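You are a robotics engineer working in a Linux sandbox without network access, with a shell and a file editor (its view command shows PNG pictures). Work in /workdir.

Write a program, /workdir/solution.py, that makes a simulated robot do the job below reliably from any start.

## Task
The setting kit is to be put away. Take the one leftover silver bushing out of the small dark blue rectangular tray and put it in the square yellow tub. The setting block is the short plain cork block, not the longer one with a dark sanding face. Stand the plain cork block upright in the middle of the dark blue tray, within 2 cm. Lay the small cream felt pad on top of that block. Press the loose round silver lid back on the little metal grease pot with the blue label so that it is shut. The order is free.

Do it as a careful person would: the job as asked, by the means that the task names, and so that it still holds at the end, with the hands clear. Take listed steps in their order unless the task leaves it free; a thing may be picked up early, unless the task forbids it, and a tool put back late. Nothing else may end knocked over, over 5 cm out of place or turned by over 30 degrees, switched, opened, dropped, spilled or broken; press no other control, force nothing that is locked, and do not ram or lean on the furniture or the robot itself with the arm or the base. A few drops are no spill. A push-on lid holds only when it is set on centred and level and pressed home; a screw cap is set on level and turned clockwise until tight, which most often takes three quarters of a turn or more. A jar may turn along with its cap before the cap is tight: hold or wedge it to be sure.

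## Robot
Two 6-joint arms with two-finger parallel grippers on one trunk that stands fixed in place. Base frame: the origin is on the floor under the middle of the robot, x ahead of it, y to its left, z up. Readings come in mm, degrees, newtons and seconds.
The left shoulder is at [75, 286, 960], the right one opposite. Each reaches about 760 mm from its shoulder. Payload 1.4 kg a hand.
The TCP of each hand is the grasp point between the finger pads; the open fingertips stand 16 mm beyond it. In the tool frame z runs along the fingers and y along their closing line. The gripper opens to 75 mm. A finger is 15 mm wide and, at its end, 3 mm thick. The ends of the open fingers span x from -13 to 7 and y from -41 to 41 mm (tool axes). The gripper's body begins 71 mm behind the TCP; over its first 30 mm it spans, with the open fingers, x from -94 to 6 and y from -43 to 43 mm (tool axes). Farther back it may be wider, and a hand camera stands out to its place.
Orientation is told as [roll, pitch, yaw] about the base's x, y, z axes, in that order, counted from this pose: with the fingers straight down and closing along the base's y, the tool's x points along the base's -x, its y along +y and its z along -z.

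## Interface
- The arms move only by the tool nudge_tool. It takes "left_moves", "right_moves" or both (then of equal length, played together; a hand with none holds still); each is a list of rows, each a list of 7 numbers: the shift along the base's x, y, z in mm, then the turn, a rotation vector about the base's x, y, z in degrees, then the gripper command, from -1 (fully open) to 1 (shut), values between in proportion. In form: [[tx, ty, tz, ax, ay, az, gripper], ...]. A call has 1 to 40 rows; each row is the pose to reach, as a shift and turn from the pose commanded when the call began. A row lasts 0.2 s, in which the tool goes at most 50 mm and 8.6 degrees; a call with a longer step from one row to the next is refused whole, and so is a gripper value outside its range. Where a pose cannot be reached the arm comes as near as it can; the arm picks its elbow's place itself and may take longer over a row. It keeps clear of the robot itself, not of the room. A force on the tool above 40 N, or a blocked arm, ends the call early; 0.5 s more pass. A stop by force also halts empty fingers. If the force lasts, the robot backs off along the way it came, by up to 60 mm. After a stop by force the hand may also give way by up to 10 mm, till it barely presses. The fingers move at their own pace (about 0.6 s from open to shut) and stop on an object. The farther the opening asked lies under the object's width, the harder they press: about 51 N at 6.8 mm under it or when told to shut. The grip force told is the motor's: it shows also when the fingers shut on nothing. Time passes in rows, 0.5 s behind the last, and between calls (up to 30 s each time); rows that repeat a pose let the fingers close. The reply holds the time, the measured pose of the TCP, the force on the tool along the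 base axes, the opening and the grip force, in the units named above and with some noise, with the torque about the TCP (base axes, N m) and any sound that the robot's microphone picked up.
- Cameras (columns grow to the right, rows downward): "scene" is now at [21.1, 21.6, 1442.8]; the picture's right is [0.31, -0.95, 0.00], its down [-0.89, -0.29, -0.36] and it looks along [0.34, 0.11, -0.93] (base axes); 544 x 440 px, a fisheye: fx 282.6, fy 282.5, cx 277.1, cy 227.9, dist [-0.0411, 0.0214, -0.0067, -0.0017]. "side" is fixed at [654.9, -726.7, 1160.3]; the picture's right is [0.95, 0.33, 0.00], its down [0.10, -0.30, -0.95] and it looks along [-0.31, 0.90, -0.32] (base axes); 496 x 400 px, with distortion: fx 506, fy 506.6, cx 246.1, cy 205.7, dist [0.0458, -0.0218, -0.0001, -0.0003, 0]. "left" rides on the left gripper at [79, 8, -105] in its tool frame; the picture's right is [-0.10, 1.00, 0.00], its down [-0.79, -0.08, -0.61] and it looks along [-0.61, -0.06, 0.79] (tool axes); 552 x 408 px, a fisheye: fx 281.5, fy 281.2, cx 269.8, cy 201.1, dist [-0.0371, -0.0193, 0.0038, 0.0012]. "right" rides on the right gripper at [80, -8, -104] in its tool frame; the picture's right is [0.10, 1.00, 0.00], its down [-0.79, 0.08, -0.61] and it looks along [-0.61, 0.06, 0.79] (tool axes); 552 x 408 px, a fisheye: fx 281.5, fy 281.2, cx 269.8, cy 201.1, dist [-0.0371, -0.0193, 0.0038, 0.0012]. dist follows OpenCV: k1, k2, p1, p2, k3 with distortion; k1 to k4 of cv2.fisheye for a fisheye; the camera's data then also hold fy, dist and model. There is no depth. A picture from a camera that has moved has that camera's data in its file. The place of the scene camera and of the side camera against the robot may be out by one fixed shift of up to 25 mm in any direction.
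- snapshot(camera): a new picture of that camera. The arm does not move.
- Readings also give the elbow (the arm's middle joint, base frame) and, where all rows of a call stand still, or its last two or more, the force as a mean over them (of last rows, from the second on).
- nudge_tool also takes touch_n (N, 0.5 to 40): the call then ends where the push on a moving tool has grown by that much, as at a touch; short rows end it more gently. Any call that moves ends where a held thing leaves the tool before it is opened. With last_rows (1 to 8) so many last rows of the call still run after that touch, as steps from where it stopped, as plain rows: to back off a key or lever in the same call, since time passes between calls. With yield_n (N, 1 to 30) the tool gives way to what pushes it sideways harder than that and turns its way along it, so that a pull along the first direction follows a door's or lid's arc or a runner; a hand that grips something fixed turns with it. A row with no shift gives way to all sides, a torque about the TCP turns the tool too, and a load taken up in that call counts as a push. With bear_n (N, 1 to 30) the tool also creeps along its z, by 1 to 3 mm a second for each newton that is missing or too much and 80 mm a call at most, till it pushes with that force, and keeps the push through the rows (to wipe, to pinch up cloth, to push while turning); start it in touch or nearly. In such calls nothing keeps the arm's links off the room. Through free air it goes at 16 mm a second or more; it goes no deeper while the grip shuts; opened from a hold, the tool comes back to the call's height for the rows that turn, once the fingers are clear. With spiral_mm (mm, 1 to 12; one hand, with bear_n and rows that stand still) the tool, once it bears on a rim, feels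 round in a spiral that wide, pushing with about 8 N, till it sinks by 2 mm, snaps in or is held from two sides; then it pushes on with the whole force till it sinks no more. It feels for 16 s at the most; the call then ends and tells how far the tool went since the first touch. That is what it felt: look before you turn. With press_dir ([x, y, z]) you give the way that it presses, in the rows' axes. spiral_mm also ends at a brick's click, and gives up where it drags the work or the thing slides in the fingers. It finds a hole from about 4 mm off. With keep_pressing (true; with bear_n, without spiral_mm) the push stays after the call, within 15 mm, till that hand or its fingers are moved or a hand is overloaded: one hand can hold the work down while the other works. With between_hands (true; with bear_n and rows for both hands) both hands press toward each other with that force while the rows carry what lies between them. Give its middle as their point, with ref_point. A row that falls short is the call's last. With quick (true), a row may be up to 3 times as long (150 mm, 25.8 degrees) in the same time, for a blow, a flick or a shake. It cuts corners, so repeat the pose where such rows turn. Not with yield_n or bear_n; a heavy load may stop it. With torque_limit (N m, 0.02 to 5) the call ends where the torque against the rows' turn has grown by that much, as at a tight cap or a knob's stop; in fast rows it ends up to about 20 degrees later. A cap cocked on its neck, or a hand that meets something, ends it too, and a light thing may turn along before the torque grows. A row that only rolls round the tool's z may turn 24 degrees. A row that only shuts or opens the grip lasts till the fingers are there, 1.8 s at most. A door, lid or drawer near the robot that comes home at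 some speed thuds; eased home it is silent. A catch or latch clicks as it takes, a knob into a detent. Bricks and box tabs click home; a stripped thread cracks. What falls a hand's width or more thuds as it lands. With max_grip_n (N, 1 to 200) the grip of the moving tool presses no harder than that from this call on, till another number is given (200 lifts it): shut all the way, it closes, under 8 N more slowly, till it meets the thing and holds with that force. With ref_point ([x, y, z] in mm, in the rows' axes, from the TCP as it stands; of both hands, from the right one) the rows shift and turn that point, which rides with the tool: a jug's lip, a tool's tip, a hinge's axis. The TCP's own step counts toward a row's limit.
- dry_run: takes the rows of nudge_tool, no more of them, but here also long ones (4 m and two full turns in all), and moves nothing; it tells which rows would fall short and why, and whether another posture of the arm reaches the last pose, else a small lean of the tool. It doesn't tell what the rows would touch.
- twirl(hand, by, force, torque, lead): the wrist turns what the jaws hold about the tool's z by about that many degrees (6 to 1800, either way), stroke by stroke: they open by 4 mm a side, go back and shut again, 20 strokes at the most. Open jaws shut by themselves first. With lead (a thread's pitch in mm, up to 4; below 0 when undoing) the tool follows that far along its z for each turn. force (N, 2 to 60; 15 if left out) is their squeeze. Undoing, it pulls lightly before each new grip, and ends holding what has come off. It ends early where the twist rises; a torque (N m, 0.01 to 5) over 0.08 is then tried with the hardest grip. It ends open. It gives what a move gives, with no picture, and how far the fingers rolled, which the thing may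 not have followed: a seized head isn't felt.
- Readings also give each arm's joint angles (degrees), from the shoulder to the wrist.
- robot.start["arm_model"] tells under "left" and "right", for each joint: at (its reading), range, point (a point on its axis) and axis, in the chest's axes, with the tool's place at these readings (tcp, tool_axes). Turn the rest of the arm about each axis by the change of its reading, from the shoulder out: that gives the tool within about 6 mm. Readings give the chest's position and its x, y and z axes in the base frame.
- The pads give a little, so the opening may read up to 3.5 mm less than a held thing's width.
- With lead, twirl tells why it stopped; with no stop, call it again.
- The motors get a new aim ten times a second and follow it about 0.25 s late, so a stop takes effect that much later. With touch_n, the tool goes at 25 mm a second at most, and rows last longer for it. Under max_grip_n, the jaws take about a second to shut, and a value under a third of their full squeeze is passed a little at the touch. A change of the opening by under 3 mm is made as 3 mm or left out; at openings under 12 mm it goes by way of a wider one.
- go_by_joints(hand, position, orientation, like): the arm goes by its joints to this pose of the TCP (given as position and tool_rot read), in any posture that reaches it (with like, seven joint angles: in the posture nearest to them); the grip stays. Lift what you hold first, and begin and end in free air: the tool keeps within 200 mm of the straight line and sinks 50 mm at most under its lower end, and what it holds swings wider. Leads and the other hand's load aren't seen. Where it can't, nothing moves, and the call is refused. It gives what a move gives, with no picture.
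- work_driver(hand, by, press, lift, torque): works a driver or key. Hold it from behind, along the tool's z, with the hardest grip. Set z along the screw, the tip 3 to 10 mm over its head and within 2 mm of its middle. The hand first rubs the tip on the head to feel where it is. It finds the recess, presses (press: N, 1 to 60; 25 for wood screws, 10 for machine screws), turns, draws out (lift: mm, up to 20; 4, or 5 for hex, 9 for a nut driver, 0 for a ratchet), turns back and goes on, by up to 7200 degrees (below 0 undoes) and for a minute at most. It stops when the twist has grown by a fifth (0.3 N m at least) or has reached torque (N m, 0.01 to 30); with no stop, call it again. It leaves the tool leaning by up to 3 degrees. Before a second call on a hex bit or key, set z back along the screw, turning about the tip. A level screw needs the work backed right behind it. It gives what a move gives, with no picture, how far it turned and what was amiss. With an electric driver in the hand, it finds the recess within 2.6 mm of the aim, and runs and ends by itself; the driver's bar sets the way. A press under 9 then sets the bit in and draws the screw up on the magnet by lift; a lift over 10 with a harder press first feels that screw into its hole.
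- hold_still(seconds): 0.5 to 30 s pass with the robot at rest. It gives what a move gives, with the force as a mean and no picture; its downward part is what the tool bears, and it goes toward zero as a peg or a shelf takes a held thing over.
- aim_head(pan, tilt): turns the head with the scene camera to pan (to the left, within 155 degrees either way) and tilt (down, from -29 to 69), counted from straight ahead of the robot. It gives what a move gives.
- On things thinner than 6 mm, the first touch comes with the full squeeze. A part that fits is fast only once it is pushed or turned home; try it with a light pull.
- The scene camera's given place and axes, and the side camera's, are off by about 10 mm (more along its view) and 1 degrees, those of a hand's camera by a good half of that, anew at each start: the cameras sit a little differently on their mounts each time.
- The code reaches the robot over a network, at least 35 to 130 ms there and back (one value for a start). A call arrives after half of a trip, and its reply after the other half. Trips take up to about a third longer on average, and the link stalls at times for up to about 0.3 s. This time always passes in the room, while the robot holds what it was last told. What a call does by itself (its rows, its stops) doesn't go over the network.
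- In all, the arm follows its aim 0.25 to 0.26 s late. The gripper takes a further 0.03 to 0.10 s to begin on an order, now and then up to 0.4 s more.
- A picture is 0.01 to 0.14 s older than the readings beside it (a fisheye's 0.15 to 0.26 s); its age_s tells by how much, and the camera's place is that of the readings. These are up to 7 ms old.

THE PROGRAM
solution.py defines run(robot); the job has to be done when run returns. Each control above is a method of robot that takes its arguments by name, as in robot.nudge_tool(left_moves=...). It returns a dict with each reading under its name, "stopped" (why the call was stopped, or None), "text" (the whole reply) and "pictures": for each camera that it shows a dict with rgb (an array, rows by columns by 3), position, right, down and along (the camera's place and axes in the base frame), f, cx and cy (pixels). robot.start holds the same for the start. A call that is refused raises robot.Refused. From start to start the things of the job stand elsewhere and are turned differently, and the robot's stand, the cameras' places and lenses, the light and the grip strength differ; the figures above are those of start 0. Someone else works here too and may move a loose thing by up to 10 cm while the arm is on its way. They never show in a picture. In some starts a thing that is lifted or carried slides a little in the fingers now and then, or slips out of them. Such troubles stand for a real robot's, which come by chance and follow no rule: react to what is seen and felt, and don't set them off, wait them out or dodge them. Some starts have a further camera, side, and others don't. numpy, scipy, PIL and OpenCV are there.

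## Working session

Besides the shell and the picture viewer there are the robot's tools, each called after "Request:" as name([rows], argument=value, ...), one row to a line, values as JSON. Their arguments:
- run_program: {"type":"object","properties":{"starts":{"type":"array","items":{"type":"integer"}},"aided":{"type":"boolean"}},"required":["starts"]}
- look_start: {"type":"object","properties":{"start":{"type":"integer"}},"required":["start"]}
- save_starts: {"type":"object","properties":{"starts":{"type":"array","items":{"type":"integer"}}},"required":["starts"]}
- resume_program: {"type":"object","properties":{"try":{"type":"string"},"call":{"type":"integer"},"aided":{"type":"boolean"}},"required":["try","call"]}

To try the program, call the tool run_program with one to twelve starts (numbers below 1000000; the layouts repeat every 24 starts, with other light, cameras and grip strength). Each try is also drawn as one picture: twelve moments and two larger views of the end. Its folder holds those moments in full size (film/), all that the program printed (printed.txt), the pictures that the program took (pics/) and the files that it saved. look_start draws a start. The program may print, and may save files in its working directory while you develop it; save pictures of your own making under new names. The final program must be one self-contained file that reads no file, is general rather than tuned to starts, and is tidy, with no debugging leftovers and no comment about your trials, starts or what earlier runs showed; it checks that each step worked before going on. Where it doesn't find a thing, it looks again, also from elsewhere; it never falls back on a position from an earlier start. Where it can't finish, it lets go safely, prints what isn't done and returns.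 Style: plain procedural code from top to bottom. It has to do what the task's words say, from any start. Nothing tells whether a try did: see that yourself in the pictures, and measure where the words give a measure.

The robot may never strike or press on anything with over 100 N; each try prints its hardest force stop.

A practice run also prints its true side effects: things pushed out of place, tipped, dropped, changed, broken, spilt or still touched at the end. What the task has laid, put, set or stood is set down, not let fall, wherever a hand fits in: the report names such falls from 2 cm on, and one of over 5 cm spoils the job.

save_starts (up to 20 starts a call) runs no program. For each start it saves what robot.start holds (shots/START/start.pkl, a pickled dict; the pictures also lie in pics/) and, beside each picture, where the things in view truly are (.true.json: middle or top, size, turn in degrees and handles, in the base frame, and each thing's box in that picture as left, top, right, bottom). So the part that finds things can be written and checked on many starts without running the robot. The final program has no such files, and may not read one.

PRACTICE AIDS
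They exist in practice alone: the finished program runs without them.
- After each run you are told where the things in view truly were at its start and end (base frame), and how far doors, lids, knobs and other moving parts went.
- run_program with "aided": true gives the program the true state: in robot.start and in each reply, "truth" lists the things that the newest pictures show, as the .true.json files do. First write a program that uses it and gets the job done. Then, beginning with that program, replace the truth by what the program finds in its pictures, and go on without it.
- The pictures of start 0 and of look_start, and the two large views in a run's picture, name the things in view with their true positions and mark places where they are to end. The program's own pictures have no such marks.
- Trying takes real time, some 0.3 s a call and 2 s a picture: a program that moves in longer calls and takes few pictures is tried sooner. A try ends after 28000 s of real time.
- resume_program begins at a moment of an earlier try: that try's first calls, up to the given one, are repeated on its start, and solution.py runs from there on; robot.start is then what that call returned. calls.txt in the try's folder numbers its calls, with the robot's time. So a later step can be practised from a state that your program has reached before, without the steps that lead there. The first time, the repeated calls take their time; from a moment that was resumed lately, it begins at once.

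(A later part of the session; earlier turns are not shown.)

```bash
cd /workdir; cat src/a_geo.py src/b_see.py src/c_cal.py
```

```text
"""Put the setting kit away: lid on the pot, bushing into the tub, block into the tray, pad on the block.

The arms' readings are off by centimetres and degrees, so each hand camera is first calibrated
against its own fingers and against the grain of the bench. Things are found by fitting their
outlines to the pictures. Poses are 4 x 4 matrices in the base frame, in mm.
"""
import cv2
import numpy as np
from scipy.signal import fftconvolve
from scipy.spatial.transform import Rotation

BENCH_Z = 760.0
UP = np.array([0.0, 0.0, 1.0])
FINGERS_DOWN = np.diag([-1.0, 1.0, -1.0])
JOINTS = [0, 1, 3, 4, 5, 6]

# A finger in tool axes, from its tip up: z, x of its front edge, and how far its outer and inner face lie out.
FINGER = np.array([[16, -6.7, 3.4, 0.9], [7.8, -14.5, 5.1, 0.9], [-0.4, -21.4, 6.4, 0.9], [-8.6, -29.3, 8.3, 1.6],
                   [-16.8, -36.5, 10.4, 2], [-27, -46.2, 15.1, 2.7], [-37.2, -56.1, 19.3, 3.3], [-47.5, -73, 24, 4],
                   [-55.5, -96, 28, 4], [-71, -96, 30, 4]])
FINGER_BACK = 5.3
WEDGE = np.radians(43)

# The joints' friction as the lag in degrees that sets them going, and their stiffness in N m per radian.
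FRICTION = np.array([0.18, 0.6, 0.42, 0.27, 0.25, 0.3])
STIFFNESS = np.array([80, 80, 80, 10, 10, 10])

# With the elbow straighter than this, friction reads as a large force on the tool.
LEAST_BEND = 30

# Each thing as rings (length, width, corner radius, height) from its foot up; x runs along its length.
SHAPES = {"tray": [(85.5, 57.5, 5.5, 2), (89.5, 62, 5.5, 16.5)], "tub": [(59, 59, 12, 0.5), (64, 64, 13, 69)],
          "block": [(49, 31, 3, 2), (49, 31, 3, 43)], "pad": [(59, 36, 0.5, 0), (59, 36, 0.5, 3.5)],
          "sanding block": [(70, 40, 3, 1), (70, 40, 3, 25)],
          "pot": [(29.6, 29.6, 14.8, 3.8), (29.6, 29.6, 14.8, 22.2), (31.2, 31.2, 15.6, 33)],
          "lid": [(37.2, 37.2, 18.6, 0), (37.2, 37.2, 18.6, 7.7)],
          "bushing": [(13.4, 13.4, 6.7, 0.7), (7.8, 7.8, 3.9, 13.6)]}
HEIGHTS = {"tray": 19, "tub": 70, "block": 45, "pad": 4, "sanding block": 26, "pot": 33, "lid": 9, "bushing": 14}
TRAY_FLOOR = 8.0
ROUND = ("pot", "lid", "bushing")
TARGETS = {"lid": "pot", "bushing": "tub", "block": "tray", "pad": "block"}
SEATS = {"lid": 29, "bushing": 4, "block": TRAY_FLOOR, "pad": HEIGHTS["block"]}

# Each thing's colour and its spread, as brightness, yellowness and blue share; the pot's is that of its label.
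CORK = [(-0.2, 0.02, -0.19), (0.6, 0.016, 0.05)]
METAL = [(0.1, 0.015, -0.06), (0.9, 0.02, 0.075)]
COLOURS = {"tub": [(-0.4, 0.07, -0.47), (0.6, 0.04, 0.09)], "tray": [(-1.0, -0.02, 0.0), (0.55, 0.04, 0.08)],
           "pot": [(-0.65, -0.05, 0.13), (0.5, 0.045, 0.11)], "sanding block": CORK, "block": CORK,
           "pad": [(0.4, 0.034, -0.13), (0.45, 0.014, 0.04)], "lid": METAL, "bushing": METAL}

# The fingertips' height over the thing's foot, the tool point over its middle, the squeeze, the cost of a crosswise grasp.
GRASPS = {"lid": {"tips": 1.0, "middle": [-1.5, 0, 12], "squeeze": 200},
          "bushing": {"tips": 6.5, "middle": [-1.5, 0, 12], "squeeze": 200},
          "block": {"tips": 22, "middle": [-4, 0, 4], "squeeze": 200, "crosswise": 1},
          "pad": {"tips": 0.0, "middle": [0, 0, 14], "squeeze": 8, "crosswise": 8}}

# Postures of the left hand's first look round (x, y, z, yaw, lean); the right hand's are their mirror image.
SURVEY = [(335, 270, 905, 45, 0), (440, 290, 885, -10, 10), (535, 240, 895, 10, 27), (505, 120, 890, -50, 25),
          (410, 90, 870, -90, 5), (335, 70, 915, 0, 0)]


# ---------------------------------------------------------------- geometry

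def frame(position, axes=np.eye(3)):
    pose = np.eye(4)
    pose[:3, :3], pose[:3, 3] = axes, position
    return pose


def turn(axis, degrees):
    return Rotation.from_euler(axis, degrees, degrees=True).as_matrix()


def carried(pose, points):
    return np.asarray(points, float) @ pose[:3, :3].T + pose[:3, 3]


def shifted(pose, shift):
    return frame(pose[:3, 3] + shift, pose[:3, :3])


def stepped(pose, step):
    """The pose turned about its own origin by step[:3] (radians) and shifted by step[3:]."""
    return frame(pose[:3, 3] + step[3:], cv2.Rodrigues(np.float64(step[:3]))[0] @ pose[:3, :3])


def step_between(start, goal):
    return np.r_[Rotation.from_matrix(goal[:3, :3] @ start[:3, :3].T).as_rotvec(), goal[:3, 3] - start[:3, 3]]


def yaw_of(pose):
    return np.degrees(np.arctan2(pose[1, 0], pose[0, 0]))


def apart(one, other):
    return np.linalg.norm(one[:2, 3] - other[:2, 3])


def skew(vectors):
    return np.cross(np.eye(3), vectors[:, None, :])


def ring(length, width, radius, z, count=32):
    """Points round a rectangle with rounded corners, at height z."""
    angle = (np.arange(count) + 0.5) * 2 * np.pi / count
    c, s = np.cos(angle), np.sin(angle)
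    return np.c_[np.sign(c) * (length / 2 - radius) + radius * c, np.sign(s) * (width / 2 - radius) + radius * s,
                 np.full(count, float(z))]


def solid(name):
    return np.vstack([ring(*size) for size in SHAPES[name]])


def spaced(loop, count):
    """So many points at even steps round a closed line."""
    loop = np.vstack([loop, loop[0]])
    along = np.r_[0, np.cumsum(np.linalg.norm(np.diff(loop, axis=0), axis=1))]
    return np.stack([np.interp((np.arange(count) + 0.5) / count * along[-1], along, axis) for axis in loop.T], 1)


def forward(arm, joints):
    """The tool's pose as read at these joint angles, and each joint's turn and shift of it per radian."""
    pose, axes, points = frame(arm["chest"]), [], []
    for j, axis, point in zip(JOINTS, arm["axes"], arm["points"]):
        axes.append(pose[:3, :3] @ axis)
        points.append(carried(pose, point))
        spin = cv2.Rodrigues(axis * np.radians(joints[j] - arm["home joints"][j]))[0]
        pose = pose @ frame(point - spin @ point, spin)
    pose = pose @ arm["home"]
    return pose, np.c_[axes, np.cross(axes, pose[:3, 3] - points)].T


def inverse(arm, goal, joints):
    """Joint angles for a pose, from a first guess, and the degrees to spare to the nearest end (below 0: none)."""
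    joints, scale = np.array(joints, float), np.array([200, 200, 200, 1, 1, 1])
    for _ in range(25):
        pose, rates = forward(arm, joints)
        miss, rates = step_between(pose, goal) * scale, rates * scale[:, None]
        if np.linalg.norm(miss) < 0.1:
            return joints, min(np.min(joints[JOINTS] - arm["ends"][:, 0]), np.min(arm["ends"][:, 1] - joints[JOINTS]))
        change = np.degrees(np.linalg.solve(rates.T @ rates + 25 * np.eye(6), rates.T @ miss))
        joints[JOINTS] += change * min(1, 25 / np.abs(change).max())
    return joints, -99.0


# ---------------------------------------------------------------- pictures

CONTRAST = np.float32([0.12, 1, 1])


def project(view, points):
    """Pixels of base-frame points in a fisheye view."""
    lens, local = view["lens"], (points - view["pose"][:3, 3]) @ view["pose"][:3, :3]
    off = np.hypot(local[..., 0], local[..., 1]) + 1e-9
    angle = np.arctan2(off, local[..., 2])
    spread = angle * np.polyval([*lens["dist"][::-1], 1], np.minimum(angle, 1.5) ** 2) / off
    return np.stack([lens["f"] * spread * local[..., 0] + lens["cx"],
                     lens["fy"] * spread * local[..., 1] + lens["cy"]], -1)


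def sample(image, pixels):
    flat = np.float32(pixels).reshape(-1, pixels.shape[-2], 2)
    values = cv2.remap(image, flat[..., 0], flat[..., 1], cv2.INTER_LINEAR)
    return values.reshape(pixels.shape[:-1] + image.shape[2:])


def blur(image, sigma):
    return cv2.GaussianBlur(image, (0, 0), sigma)


def view_of(picture):
    """A picture at even exposure, as brightness (0 for the wood), green share and blue share."""
    rgb = blur(np.float32(picture["rgb"]) / 255, 0.6)
    red, green, blue = blur(rgb, 1.5)[::3, ::3].reshape(-1, 3).T
    wood = (red > 1.25 * green) & (red > 1.7 * blue) & (red > 0.05)
    level = np.percentile(green[wood], 60) if wood.sum() > 50 else 0.4
    light = np.where(rgb < 0.04045, rgb / 12.92, ((rgb + 0.055) / 1.055) ** 2.4)
    light *= 0.133 / ((level + 0.055) / 1.055) ** 2.4
    rgb = np.where(light < 0.00313, light * 12.92, 1.055 * light ** (1 / 2.4) - 0.055)
    total = rgb.sum(-1) + 0.16
    colour = np.dstack([np.log(total / 1.42), (rgb[..., 1] - rgb[..., 0]) / total, (rgb[..., 2] - rgb[..., 0]) / total])
    colour = np.float32(colour)
    rows, columns = np.indices(total.shape)
    free = np.hypot(columns - picture["cx"], rows - picture["cy"]) < 0.96 * picture["f"]
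    free[:3] = free[-3:] = False
    axes = Rotation.from_matrix(np.array([picture["right"], picture["down"], picture["along"]]).T).as_matrix()
    return {"colour": colour, "smooth": blur(colour, 0.8), "free": np.float32(free), "pose": frame(picture["position"], axes),
            "lens": {key: picture[key] for key in ("f", "fy", "cx", "cy", "dist")}}


def hide(view, points):
    """Marks what lies behind the convex body with these points as not seen."""
    hull = cv2.convexHull(np.int32(np.round(project(view, points))))
    cv2.fillConvexPoly(view["free"], hull, 0)
    cv2.polylines(view["free"], [hull], True, 0, 7)


def finger_edges(opening, heights):
    """For each finger its outer back edge, inner front edge and outer front edge, in tool axes."""
    front, thick, gap = (np.interp(-heights, -FINGER[:, 0], FINGER[:, i]) for i in (1, 2, 3))
    back = np.full(len(heights), FINGER_BACK)
    return [[np.c_[x, side * (opening / 2 + y), heights] for x, y in ((back, thick), (front, gap), (front, thick))]
            for side in (-1, 1)]


def hide_hand(view, tool, opening):
    for edges in finger_edges(opening, np.linspace(16, -66, 20)):
        hide(view, carried(tool, np.vstack(edges)))
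    view["free"][int(project(view, carried(tool, [-50, 0, -34]))[1]):] = 0


# ---------------------------------------------------------------- outlines of things

def outline(name, pose, eye):
    """Points on the edges of a thing that show from the eye, and the edges' directions there."""
    eye, lines = carried(np.linalg.inv(pose), eye), []
    if name == "fingers":
        lines += [line for edges in finger_edges(75, np.arange(14, -32, -2.0)) for line in edges[:2]]
        lines += [np.c_[np.full(5, FINGER_BACK), side * np.linspace(38.8, 40.2, 5), np.full(5, 16)] for side in (-1, 1)]
    if name in ("tray", "tub", "block", "sanding block"):
        corners = solid(name)
        flat = np.float32(100 * (corners - eye)[:, :2] / np.maximum((eye - corners)[:, 2:], 1))
        lines.append(spaced(corners[cv2.convexHull(flat, returnPoints=False)[:, 0]], 72))
    if name in ("tub", "pad", "pot", "lid", "bushing"):
        lines.append(spaced(ring(*SHAPES[name][-1]), 48))
    if name in ("pot", "bushing"):
        angle = np.arctan2(eye[1], eye[0]) + np.linspace(-1, 1, 18) * (1.2 if name == "pot" else 1.8)
        lines += [np.c_[r * np.cos(angle), r * np.sin(angle), np.full(18, z)] for _, _, r, z in SHAPES[name][:-1]]
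    return carried(pose, np.vstack(lines)), np.vstack([np.gradient(line, axis=0) for line in lines]) @ pose[:3, :3].T


def edge_pixels(view, name, pose):
    """The outline's points, their pixels, their normals in the picture and the pixels' change per mm."""
    points, directions = outline(name, pose, view["pose"][:3, 3])
    pixels = project(view, points)
    rates = np.stack([project(view, points + axis) - project(view, points - axis) for axis in 0.5 * np.eye(3)], -1)
    along = np.einsum("nij,nj->ni", rates, directions)
    return points, pixels, along[:, ::-1] * [1, -1] / (np.linalg.norm(along, axis=1, keepdims=True) + 1e-9), rates


def edge_strength(view, pixels, normals, reach):
    change = sample(view["colour"], pixels + reach * normals) - sample(view["colour"], pixels - reach * normals)
    return np.sqrt(change ** 2 @ CONTRAST ** 2)


def edge_support(view, pixels, normals, reach):
    """The share of the visible outline that lies on an edge, and the share that is visible."""
    free = sample(view["free"], pixels)
    across, along = (edge_strength(view, pixels, way, reach) for way in (normals, normals[:, ::-1] * [1, -1]))
    strength = np.sqrt(np.clip((across - along - 0.006) / 0.06, 0, 1))
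    return (strength * free).sum(-1) / np.maximum(free.sum(-1), 0.35 * free.shape[-1]), free.mean(-1)


def coarse_fit(view, name, pose, shifts, yaws):
    """The best of the poses that these shifts and turns about the upright give."""
    best, best_support = pose, -1
    for yaw in yaws:
        turned = frame(pose[:3, 3], turn("z", yaw) @ pose[:3, :3])
        _, pixels, normals, rates = edge_pixels(view, name, turned)
        moved = pixels + (rates @ shifts.T).transpose(2, 0, 1)
        support = edge_support(view, moved, normals, 1.5)[0] + edge_support(view, moved, normals, 3)[0]
        if support.max() > best_support:
            best, best_support = shifted(turned, shifts[support.argmax()]), support.max()
    return best


def fine_fit(view, name, pose, spread, reach=5):
    """Draws the outline onto the nearest edges. spread tells how far the pose may turn (degrees) and shift."""
    start, stiffness = pose, 1 / (np.r_[np.radians(spread[:3]), spread[3:]] + 1e-5) ** 2
    for width in (reach, reach, reach * 0.7, 3, 2.5, 2, 2):
        points, pixels, normals, rates = edge_pixels(view, name, pose)
        offsets = np.arange(-width, width + 0.01, 0.25)
        strength = edge_strength(view, pixels + offsets[:, None, None] * normals, normals, 1)
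        peak = (strength * (1 - 0.4 * (offsets[:, None] / width) ** 2)).argmax(0)
        near = np.exp(-(offsets[:, None] - offsets[peak]) ** 2 / 1.5) * strength ** 4 + 1e-16
        miss = offsets @ near / near.sum(0)
        weight = np.clip(strength.max(0) / 0.06, 0, 1) ** 2 * sample(view["free"], pixels) / (1 + (3 * miss / width) ** 2)
        across = np.einsum("ni,nij->nj", normals, rates)
        slopes = np.c_[np.cross(points - pose[:3, 3], across), across]
        pose = stepped(pose, np.linalg.solve(slopes.T * weight @ slopes + np.diag(stiffness),
                                             slopes.T @ (weight * miss) + stiffness * step_between(pose, start)))
    _, pixels, normals, _ = edge_pixels(view, name, pose)
    support, shown = edge_support(view, pixels, normals, 2)
    return {"pose": pose, "support": support, "shown": shown, "miss": np.average(np.abs(miss), weights=weight + 1e-9)}


def grid(reach, step, axes=2):
    line = np.arange(-reach, reach + 0.01, step)
    return np.stack(np.meshgrid(line, line, line if axes == 3 else [0.0]), -1).reshape(-1, 3)


# ---------------------------------------------------------------- where the hands truly are

BENCH = np.float32(np.stack(np.meshgrid(np.arange(220, 820), np.arange(-560, 480), [BENCH_Z], indexing="ij"), -1)[:, :, 0])


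def read_pose(reading, hand):
    return frame(reading[hand + "_position"], turn("xyz", reading[hand + "_tool_rot"]) @ FINGERS_DOWN)


def camera_mount(view, tool):
    """The camera's true pose in tool axes, from the open fingers in its picture."""
    local = dict(view, pose=np.linalg.inv(tool) @ view["pose"])
    fingers = coarse_fit(local, "fingers", np.eye(4), grid(16, 2, 3), [0])
    fingers = coarse_fit(local, "fingers", fingers, grid(5, 1, 3), [0])
    fit = fine_fit(local, "fingers", fingers, [0.4, 0.4, 0.4, 8, 8, 8])
    return np.linalg.inv(fit["pose"]) @ local["pose"]


def error_terms(arm, joints, tool):
    """How joint offsets, sag, a wrong mount and a shift of the arm would turn and move the camera in this posture."""
    rates = forward(arm, joints)[1] * np.radians(1)
    lever = (tool @ arm["mount"])[:3, 3] - tool[:3, 3]
    twists = np.vstack([rates[:3], rates[3:] + np.cross(rates[:3].T, lever).T])
    offsets = (twists - arm["drift at home"]) * [0.7, 0.7, 1, 4, 2.5, 2.5]
    mount = np.kron(np.diag([np.radians(0.4), 2.0]), tool[:3, :3])
    return {"joints": np.array(joints), "twists": twists,
            "terms": np.c_[offsets, twists * np.abs(rates[5]) / 10, mount, 4 * np.eye(6)[:, 3:]]}


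def kinship(one, other):
    """The prior covariance between the camera's errors in two postures."""
    near = np.exp(-np.sum((one["joints"] - other["joints"]) ** 2) / (2 * 35 ** 2))
    shared = one["terms"] @ other["terms"].T + 0.3 ** 2 * near * one["twists"] @ other["twists"].T
    if one is other:
        shared += 0.12 ** 2 * one["twists"] @ one["twists"].T + np.diag([0.001] * 3 + [0.3] * 3) ** 2
    return shared


def true_pose(arm, joints, tool):
    """Where the tool truly is when it is read at this pose and these joint angles."""
    here = error_terms(arm, joints, tool)
    error = sum((kinship(here, view) @ view["pull"] for view in arm["views"]), np.zeros(6))
    return stepped(tool @ arm["mount"], error) @ np.linalg.inv(arm["mount"])


def bench_pixels(view):
    coarse = np.float32(project(view, BENCH[::4, ::4]))
    return cv2.warpAffine(coarse, np.array([[4.0, 0, 0], [0, 4.0, 0]]), BENCH.shape[1::-1], borderMode=cv2.BORDER_REPLICATE)


def flatten_grain(view):
    """Lays the bare wood of a view out flat, one pixel to the mm, and keeps only its grain."""
    bright, green, blue = cv2.split(blur(view["colour"], 1))
    wood = np.float32((green < -0.07) & (blue < -0.12) & (green - blue < 0.22) & (bright > -0.9)) * view["free"]
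    pixels, eye = bench_pixels(view), view["pose"][:3, 3]
    wood = np.float32(sample(cv2.erode(wood, np.ones((5, 5))), pixels) > 0.99)
    wood *= (BENCH[..., 0] - eye[0]) ** 2 + (BENCH[..., 1] - eye[1]) ** 2 < (1.9 * (eye[2] - BENCH_Z)) ** 2
    bright = sample(view["colour"][..., 0].copy(), pixels) * wood
    fine, broad = (blur(bright, sigma) / (blur(wood, sigma) + 1e-4) for sigma in (1, 5))
    view.update(grain=np.clip(fine - broad, -0.15, 0.15) * wood, wood=wood > 0, laid=view["pose"])


def match_grain(one, other, reach):
    """Patches of grain found in both views: their rays in the first, and weighted cross axes in the second."""
    (rx, ry), hx, hy, rays, crosses = reach, 24, 14, [], []
    shared = cv2.blur(np.float32(one["wood"] & other["wood"]), (2 * hy + 1, 2 * hx + 1))
    for i in range(hx + rx, len(BENCH) - hx - rx, hx):
        for j in range(hy + ry, BENCH.shape[1] - hy - ry, 2 * hy):
            patch = one["grain"][i - hx:i + hx + 1, j - hy:j + hy + 1]
            if shared[i, j] < 0.85 or patch.std() < 0.008:
                continue
            area = other["grain"][i - hx - rx:i + hx + rx + 1, j - hy - ry:j + hy + ry + 1]
            likeness = cv2.matchTemplate(area, patch, cv2.TM_CCOEFF_NORMED)
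            u, v = np.unravel_index(likeness.argmax(), likeness.shape)
            if likeness[u, v] < 0.75 or not (2 <= u <= 2 * rx - 2 and 2 <= v <= 2 * ry - 2):
                continue
            rows, steps = likeness[u - 2:u + 3], np.arange(-2, 3)
            top = rows[:, v - 1:v + 2].argmax(1) + v - 1
            left, middle, right = (rows[steps + 2, top + k] for k in (-1, 0, 1))
            bend = np.maximum(2 * middle - left - right, 1e-4)
            side = (right - left) / (2 * bend)
            crest, course = np.polyfit(steps, middle + bend * side ** 2 / 2, 2), np.polyfit(steps, top + side, 1)
            if crest[0] > -1e-5:
                continue
            ahead, noise = np.clip(-crest[1] / (2 * crest[0]), -2, 2), (1.01 - middle[2]) / 30
            sx, sy = np.sqrt(noise / (-2 * crest[0]) + 0.1), np.sqrt(noise / bend[2] + 0.01)
            ray = BENCH[i, j] + [u + ahead - rx, np.polyval(course, ahead) - ry, 0] - other["laid"][:3, 3]
            cross = np.array([[1 / sx, 0], [-course[0] / sy, 1 / sy]]) @ np.c_[np.eye(2), -ray[:2] / ray[2]]
            rays.append((BENCH[i, j] - one["laid"][:3, 3]) @ one["laid"][:3, :3])
            crosses.append(cross @ other["laid"][:3, :3] * np.linalg.norm(ray))
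    return np.array(rays), np.array(crosses)


def adjust(arm):
    """Finds the errors of all the hand's views that best fit the grain matches and the prior."""
    views = arm["views"]
    prior = np.linalg.inv(arm["kinship"])
    errors = np.concatenate([view["error"] for view in views])
    for tolerance in (16, 8, 4, 2, 2, 2):
        normal, slope = prior.copy(), -prior @ errors
        for (a, b), (rays, crosses) in arm["matches"].items():
            first, second = views[a]["pose"], views[b]["pose"]
            reach = rays @ first[:3, :3].T
            reach *= (BENCH_Z - first[2, 3]) / reach[:, 2:]
            sight = first[:3, 3] + reach - second[:3, 3]
            length = np.linalg.norm(sight, axis=1)[:, None, None]
            across = crosses @ second[:3, :3].T / length
            miss = across @ sight[..., None]
            across -= miss * sight[:, None] / length ** 2
            slide = across @ (np.eye(3) - (reach / reach[:, 2:])[..., None] * UP)
            rates = np.concatenate([-slide @ skew(reach), slide, across @ skew(sight), -across], 2).reshape(-1, 12)
            weight = np.repeat(1 / (3 + 3 * np.sum(miss ** 2, (1, 2)) / tolerance ** 2), 2)
            both = np.r_[6 * a:6 * a + 6, 6 * b:6 * b + 6]
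            normal[np.ix_(both, both)] += rates.T * weight @ rates
            slope[both] -= rates.T @ (weight * miss.ravel())
        errors += np.linalg.solve(normal, slope)
        for view, error, pull in zip(views, errors.reshape(-1, 6), (prior @ errors).reshape(-1, 6)):
            view.update(error=error.copy(), pull=pull, pose=stepped(view["as read"], error))


def register(arm, view, joints, tool):
    """Adds a hand camera's view to the arm's calibration, which gives the view its true pose."""
    views, count = arm["views"], len(arm["views"])
    view.update(error_terms(arm, joints, tool), pose=true_pose(arm, joints, tool) @ arm["mount"])
    view["as read"] = tool @ arm["mount"]
    view["error"] = step_between(view["as read"], view["pose"])
    views.append(view)
    row = np.hstack([kinship(view, other) for other in views])
    arm["kinship"] = np.block([[arm["kinship"], row[:, :-6].T], [row]])
    for reach in ((16, 14), (8, 4)) if count < 6 else ((8, 6),):
        flatten_grain(view)
        overlaps = [np.sum(other["wood"][::4, ::4] & view["wood"][::4, ::4]) for other in views[:-1]]
        ranked = [i for i in np.argsort(overlaps)[::-1] if overlaps[i] > 300]
        for i in {*ranked[:2], *ranked[2::3][:2], *([count - 1] if count - 1 in ranked else [])}:
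            if np.abs(step_between(views[i]["laid"], views[i]["pose"]) * [250, 250, 250, 1, 1, 1]).max() > 1.5:
                flatten_grain(views[i])
            rays, crosses = match_grain(views[i], view, reach)
            if len(rays) > 3:
                arm["matches"][i, count] = rays, crosses
        adjust(arm)


def new_arm(robot, hand, things):
    """All that is known of one arm. Both arms share the dictionary of the things' poses."""
    model = robot.start["arm_model"][hand]
    axes = np.array(model["axis"])[JOINTS]
    arm = {"robot": robot, "hand": hand, "side": 1 if hand == "left" else -1, "things": things,
           "chest": np.array(robot.start["chest position"]), "home joints": np.array(model["at"]),
           "home": frame(model["tcp"], Rotation.from_matrix(np.array(model["tool_axes"]).T).as_matrix()),
           "axes": axes / np.linalg.norm(axes, axis=1, keepdims=True), "points": np.array(model["point"])[JOINTS],
           "ends": np.array(model["range"])[JOINTS], "mount": np.eye(4), "views": [], "matches": {},
           "kinship": np.zeros((0, 0)), "opening": 75, "load": None}
    arm["ends"][2, 0] = LEAST_BEND
    arm["drift at home"] = forward(arm, model["at"])[1] * np.radians(1) * np.c_[[0, 0, 0, 1, 1, 1]]
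    note(arm, robot.start)
    arm["aim"] = arm["tool"]
    return arm


def note(arm, reply):
    hand = arm["hand"]
    arm.update(tool=read_pose(reply, hand), joints=np.array(reply[hand + "_joint angles"]),
               width=reply[hand + "_gripper_width"], force=np.array(reply[hand + "_ft_force"]), reply=reply)


def hand_pose(arm):
    return true_pose(arm, arm["joints"], arm["tool"])
```

```bash
cd /workdir; cat src/d_find.py src/e_move.py src/f_look.py
```

```text
# ---------------------------------------------------------------- finding things

def upright(point, yaw=0):
    return frame(point, turn("z", yaw))


def likeness(colours, name):
    """From 0 to 1, how like the thing's own these colours are."""
    bright, green, blue = np.moveaxis(colours, -1, 0)
    off = (np.stack([bright, green - 0.55 * blue, blue], -1) - COLOURS[name][0]) / COLOURS[name][1]
    return 1 / (1 + ((off ** 2).sum(-1) / 2.5) ** 3)


def without(view, things):
    """A copy of the view with these things masked."""
    view = dict(view, free=view["free"].copy())
    for name, pose in things.items():
        if (pose[:3, 3] - view["pose"][:3, 3]) @ view["pose"][:3, 2] > 30:
            hide(view, carried(pose, solid(name)))
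    return view


def in_sight(view, name, pose):
    """Whether the view shows enough of a thing at this pose, near and steeply enough to fit it."""
    sight = view["pose"][:3, 3] - pose[:3, 3]
    if np.linalg.norm(sight) > (260 if name == "bushing" else 400) or sight[2] < 0.38 * np.linalg.norm(sight):
        return False
    return sample(view["free"], edge_pixels(view, name, pose)[1]).mean() > 0.45


def rating(view, name, pose):
    """From 0 to 1, how well a thing at this pose accounts for the edges and the colour seen there."""
    patch = np.vstack([spaced(ring(*SHAPES[name][-1]), 20) * part for part in ([0.45, 0.45, 1], [0.8, 0.8, 1], [0.8, 0.8, 0.4])])
    if name == "pot":
        facing = carried(np.linalg.inv(pose), view["pose"][:3, 3])
        patch = np.vstack([ring(30, 30, 15, z) for z in (8, 13, 18)])
        patch = patch[patch[:, :2] @ facing[:2] > 9 * np.linalg.norm(facing[:2])]
    pixels = project(view, carried(pose, patch))
    free = sample(view["free"], pixels) + 0.01
    colour = np.average(likeness(sample(view["smooth"], pixels), name), weights=free)
    support = edge_support(view, *edge_pixels(view, name, pose)[1:3], 2)[0]
    return support * min(1, 0.4 + 1.2 * colour)


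def track(view, name, pose, distance=12):
    """The pose near the one expected that fits the view best."""
    round_one = name in ROUND
    pose = coarse_fit(view, name, pose, grid(distance, 1.5), [0] if round_one else [-8, -4, 0, 4, 8])
    return fine_fit(view, name, pose, [0, 0, 0 if round_one else 10, 10, 10, 0])["pose"]


def in_tray(things, points):
    if "tray" not in things:
        return np.zeros(points.shape[:-1], bool)
    return np.all(np.abs(carried(np.linalg.inv(things["tray"]), points)[..., :2]) < [42, 28], axis=-1)


def guesses(view, name, things, foot):
    """Poses on the bench or the tray's floor where edges run like the thing's rim, in colours like its own."""
    length, width, radius, top = max(SHAPES[name])
    plane = BENCH[::2, ::2] + np.float32((foot + top - BENCH_Z) * UP)
    pixels, sight = project(view, plane), view["pose"][:3, 3] - plane
    free = sample(view["free"], pixels) * (np.linalg.norm(sight, axis=-1) < 420)
    flat = sample(view["smooth"], pixels)
    down, across = np.gradient(flat * CONTRAST, axis=(0, 1))
    edges = ((down + 1j * across) ** 2).sum(-1) * free
    edges /= np.maximum(np.abs(edges), 0.02 ** 2)
    colour = blur(likeness(flat, name) * free, width / (2 if name == "pot" else 7))
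    colour = np.minimum(1, 0.1 + colour * (15 if name == "pot" else 1.6)) * (in_tray(things, plane) == (foot > BENCH_Z))
    yaws, fits = range(0, 1 if name in ROUND else 90 if length == width else 180, 10), []
    for yaw in yaws:
        rim = spaced(ring(length, width, radius, 0), 96) @ turn("z", yaw).T @ [0.5, 0.5j, 0]
        along, mould = np.gradient(rim), np.zeros((61, 61), np.complex64)
        np.add.at(mould, (np.int32(30.5 + rim.real), np.int32(30.5 + rim.imag)), -np.conj(along / np.abs(along)) ** 2)
        fits.append(fftconvolve(edges, mould / 96, "same").real * colour)
    merit = np.float32(np.max(fits, 0))
    peaks = np.argwhere((merit == cv2.dilate(merit, np.ones((11, 11)))) & (merit > 0.12))
    peaks = sorted(map(tuple, peaks), key=merit.__getitem__, reverse=True)[:4]
    return [upright([*plane[peak][:2], foot], yaws[np.argmax([fit[peak] for fit in fits])]) for peak in peaks]


def find(views, name, things):
    """The pose of a thing that the views bear out best, or None. What is known to be something else is masked."""
    others = {other: pose for other, pose in things.items() if other != name}
    feet = [BENCH_Z, BENCH_Z + TRAY_FLOOR] if name in TARGETS and "tray" in others else [BENCH_Z]
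    masks = {other: pose for other, pose in others.items() if other != "tray" or len(feet) == 1}
    views, best, most = [without(view, masks) for view in views], None, 0.2
    for view in views:
        for guess in [guess for foot in feet for guess in guesses(view, name, others, foot)]:
            pose = track(view, name, guess, 6)
            if in_sight(view, name, pose) and rating(view, name, pose) > 0.7:
                evidence = sum(rating(other, name, track(other, name, pose, 3)) - 0.5 for other in views
                               if other["hand"] == view["hand"] and in_sight(other, name, pose))
                if evidence > most:
                    best, most = pose, evidence
    return best


def hiding(view, things, name):
    """The things that may stand before this one in the view."""
    def distance(other):
        return np.linalg.norm(things[other][:3, 3] + HEIGHTS[other] * UP - view["pose"][:3, 3])

    return {other: pose for other, pose in things.items() if distance(other) < distance(name)
            and not (other == "tray" and in_tray(things, things[name][:3, 3]))}


def notice(view, things, wanted):
    """Brings the things' poses up to date from a view, and tells which it shows. It seeks those that have left."""
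    seen, missing = set(), set(wanted)
    for name, pose in things.items():
        clear = without(view, hiding(view, things, name))
        if in_sight(clear, name, pose):
            pose = track(clear, name, pose)
            if rating(clear, name, pose) > 0.55:
                things[name] = pose
                seen.add(name)
            elif name in TARGETS.values():
                missing.add(name)
    for name in [name for name in COLOURS if name in missing - seen]:
        pose = find([view], name, things)
        if pose is not None and (name in wanted or apart(pose, things[name]) < 130):
            things[name] = pose
            seen.add(name)
    return seen


# ---------------------------------------------------------------- moving

def leaning(yaw, lean):
    """Tool axes: fingers down, leant away from the camera, and turned about the upright."""
    return turn("z", yaw) @ turn("y", -lean) @ FINGERS_DOWN


def azimuth(arm, point):
    return np.degrees(np.arctan2(*(point - arm["points"][0])[1::-1]))


def wrapped(degrees):
    return (degrees + 180) % 360 - 180


def twist_of(arm, pose):
    """How far the hand is turned from pointing along its arm."""
    return wrapped(yaw_of(pose @ frame(0, FINGERS_DOWN)) - azimuth(arm, pose[:3, 3]))


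def aim_for(arm, goal):
    """The pose and joint angles to be read when the tool truly is at the goal, and the degrees to spare."""
    heading, twist = azimuth(arm, goal[:3, 3]), twist_of(arm, goal)
    aim, joints = goal, [-arm["side"] * heading, 55, 0, 65, 70, 90, arm["side"] * twist]
    joints, spare = inverse(arm, aim, joints)
    for _ in range(2 if spare > -20 else 0):
        aim = stepped(aim, step_between(true_pose(arm, joints, aim), goal))
        joints, spare = inverse(arm, aim, joints)
    return aim, joints, spare


def eased(arm, aims, pace):
    """One pose a row through the aims, at most about pace mm a row, starting and ending gently."""
    poses, joints, marks = [arm["aim"], *aims], inverse(arm, arm["aim"], arm["joints"])[0], [0]
    steps = [step_between(start, end) for start, end in zip(poses, poses[1:])]
    for step, aim in zip(steps, aims):
        before, joints = joints, inverse(arm, aim, joints)[0]
        marks.append(marks[-1] + 1e-6 + max(np.linalg.norm(step[3:]), 6 * np.degrees(np.linalg.norm(step[:3])),
                                            7 * np.abs(joints - before)[:4].max()) / pace)
    count = int(1.6 * marks[-1]) + 3
    places = np.interp((1 - np.cos(np.linspace(0, np.pi, count + 1)[1:-1])) / 2 * marks[-1], marks, range(len(marks)))
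    return [stepped(poses[int(place)], steps[int(place)] * (place % 1)) for place in places] + [aims[-1]] * 2


def send(arm, aims, pace=40, **options):
    """Aims at these poses (as read) in turn, with the opening asked. Tells whether all the rows ran."""
    poses, grip = eased(arm, aims, pace), float(np.clip(1 - arm["opening"] / 37.5, -1, 1))
    for first in range(0, len(poses), 40):
        steps = [step_between(arm["aim"], pose) for pose in poses[first:first + 40]]
        rows = [[*map(float, step[3:]), *map(float, np.degrees(step[:3])), grip] for step in steps]
        reply = arm["robot"].nudge_tool(**{arm["hand"] + "_moves": rows}, **options)
        note(arm, reply)
        if reply["stopped"] or "out of reach" in reply["text"]:
            arm["aim"] = arm["tool"]
            return False
        arm["aim"] = stepped(arm["aim"], steps[-1])
    return True


def joint_lag(arm):
    """By how many degrees the joints trail their aim, and their turn and shift of the tool per degree."""
    rates = forward(arm, arm["joints"])[1] * np.radians(1)
    return np.linalg.solve(rates, step_between(arm["tool"], arm["aim"])), rates


def missed_by(arm, goal):
    step = step_between(hand_pose(arm), goal)
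    return max(np.linalg.norm(step[3:]), 2 * np.degrees(np.linalg.norm(step[:3])) - 1)


def reach(arm, goal, within=3.0, pace=25, tries=5):
    """Goes straight to a true pose, leading each joint by its friction. Tells by how many mm it missed."""
    for attempt in range(tries):
        if missed_by(arm, goal) < within:
            break
        step = step_between(hand_pose(arm), goal)
        lag, rates = joint_lag(arm)
        need = np.linalg.solve(rates, step)
        if attempt == 0:
            lag = np.clip(lag, -1.4 * FRICTION, 1.4 * FRICTION)
        lag += np.tanh(need / 0.25) * np.maximum(0, FRICTION - lag * np.sign(need))
        start = stepped(arm["tool"], rates @ lag)
        if not send(arm, [start, stepped(start, step)], pace if attempt == 0 else min(pace, 8)):
            break
    return missed_by(arm, goal)


def press(arm, newtons):
    """Bears straight down with about this force where the hand is, by the joints' springiness."""
    rates = forward(arm, arm["joints"])[1]
    aim = stepped(arm["tool"], rates @ (rates[5] * -newtons / 1000 / STIFFNESS))
    return send(arm, [aim], 8)


def grip(arm, opening, **options):
    arm["opening"] = opening
    return send(arm, [arm["aim"]], **options)


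def finger_points(opening):
    edges = [line for lines in finger_edges(opening, np.arange(16, -71, -3.0)) for line in lines]
    return np.vstack(edges + [(edges[i] + edges[i + 2]) / 2 for i in (0, 3)])


def hand_points(opening):
    """Points on the fingers, the gripper's body, the camera and its stalk, in tool axes."""
    body = np.stack(np.meshgrid(np.linspace(-96, 8, 7), np.linspace(-45, 45, 6), [-71, -101]), -1).reshape(-1, 3)
    camera = [grid(1, 1, 3) * [16, 24, 16] + [x, 0, z] for x, z in ((79, -105), (45, -120), (20, -125))]
    return np.vstack([finger_points(opening), body, *camera])


def clearance(things, points, but):
    """The least distance from the points to the things. The tray and the tub are only walls."""
    least = 99.0
    for name, pose in things.items():
        if name not in but:
            local, rings = (points - pose[:3, 3]) @ pose[:3, :3], np.array(SHAPES[name])
            length, width, radius = (np.interp(local[:, 2], rings[:, 3], rings[:, i]) for i in range(3))
            out = np.abs(local[:, :2]) - np.c_[length / 2 - radius, width / 2 - radius]
            beside = np.linalg.norm(np.maximum(out, 0), axis=1) + np.minimum(out.max(1), 0) - radius
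            if name in ("tray", "tub"):
                beside = np.abs(beside + 1) - 1
            gaps = np.c_[beside, local[:, 2] - HEIGHTS[name]]
            least = min(least, np.min(np.linalg.norm(np.maximum(gaps, 0), axis=1) + np.minimum(gaps.max(1), 0)))
    return least


def lift_for(arm, pose, height):
    """The shift upward that brings the hand and its load from this pose to above that height."""
    points = hand_points(arm["width"])
    if arm["load"]:
        points = np.vstack([points, carried(arm["held"], solid(arm["load"]))])
    return UP * max(0, height - carried(pose, points)[:, 2].min())


def swept(arm, goal):
    """Poses, each as read and true, on the way that the joints take to a true pose."""
    way = [(joints, forward(arm, joints)[0]) for joints in np.linspace(arm["joints"], aim_for(arm, goal)[1], 7)]
    return [(tool, true_pose(arm, joints, tool)) for joints, tool in way]


def swing(arm, goal, within):
    """Rises above all that stands near the way, swings over by the joints and comes down to a true pose."""
    way = swept(arm, goal)
    height = 35 + max([BENCH_Z + 15] + [pose[2, 3] + HEIGHTS[name] for name, pose in arm["things"].items()
                                        if min(apart(pose, at) for _, at in way) < 140])
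    start, over = (shifted(pose, lift_for(arm, pose, height)) for pose in (hand_pose(arm), goal))
    if reach(arm, start, 10) > 15:
        return False
    if not send(arm, [shifted(tool, lift_for(arm, pose, height)) for tool, pose in swept(arm, over)[1:]]):
        return False
    return reach(arm, over, 10) < 15 and reach(arm, goal, within) < within + 6


def park(arm):
    """Takes the hand out of the way, to the near corner on its own side."""
    rest = frame([270, 410 * arm["side"], 940], leaning(25 * arm["side"], 0))
    return apart(hand_pose(arm), rest) < 40 or swing(arm, rest, 15) or swing(arm, rest, 15)


def travel(arm, goal, within=4.0):
    return park(arm["other"]) and swing(arm, goal, within)


# ---------------------------------------------------------------- looking

def snap(arm):
    view = view_of(arm["robot"].snapshot(camera=arm["hand"])["pictures"][arm["hand"]])
    view.update(hand=arm["hand"], tool=arm["tool"], joints=arm["joints"], width=arm["width"])
    return view


def place_view(arm, view):
    """Masks the hand in a view and gives the view its true pose."""
    hide_hand(view, view["pose"] @ np.linalg.inv(arm["mount"]), view["width"])
    register(arm, view, view["joints"], view["tool"])


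def fit_load(arm, view):
    """The load's pose in tool axes: it can slide between the fingers and turn about their closing line."""
    local = dict(view, pose=arm["mount"])
    held = coarse_fit(local, arm["load"], arm["held"], grid(6, 1)[:, [0, 2, 1]], [0])
    return fine_fit(local, arm["load"], held, [0.3, 8, 0.3, 4, 0.5, 4])


def look(arm, *wanted):
    view = snap(arm)
    place_view(arm, view)
    if arm["load"]:
        fit_load(arm, view)
        view = without(view, {arm["load"]: hand_pose(arm) @ arm["held"]})
    return notice(view, arm["things"], wanted)


def survey_poses(arm):
    return [frame([x, y * arm["side"], z], leaning(yaw * arm["side"], lean)) for x, y, z, yaw, lean in SURVEY]


def survey(arm):
    """Views of the arm's side of the bench from several postures, which also calibrate the arm."""
    views = [snap(arm) for pose in survey_poses(arm) if travel(arm, pose, 15)]
    mounts = [camera_mount(view, view["tool"]) for view in views]
    arm["mount"] = stepped(mounts[0], np.median([step_between(mounts[0], mount) for mount in mounts], axis=0))
    for view in views:
        place_view(arm, view)
    return views


def look_round(arm, name, place):
    """Looks for a thing from above this place and from all round it. Tells whether it was found."""
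    heading = azimuth(arm, place)
    for twist, ahead, aside in ((0, 0, 0), (55, 40, 0), (-55, 40, 0), (0, -80, 0), (0, 30, 110), (0, 30, -110), (0, 120, 0)):
        point = [*place[:2], 875] + turn("z", heading) @ [ahead, aside, 0]
        poses = [frame(point, leaning(heading + twist, lean)) for lean in (10, 25, 40)]
        pose = next((pose for pose in poses if aim_for(arm, shifted(pose, 20 * UP))[2] > 5), None)
        if pose is not None and travel(arm, shifted(pose, lift_for(arm, pose, 855)), 10) and name in look(arm, name):
            return True
    return False


def locate(arms, name):
    """Makes sure that a thing's pose is known, if need be by looking over the whole bench with these arms."""
    things = arms[0]["things"]
    if name == "bushing" and name not in things and locate(arms, "tray"):
        place = things["tray"][:3, 3]
        look_round(min(arms, key=lambda arm: np.linalg.norm(place - arm["points"][0])), name, place)
    for arm in arms:
        for pose in survey_poses(arm):
            if name not in things and travel(arm, shifted(pose, lift_for(arm, pose, 860)), 15):
                look(arm, name)
    return name in things
```

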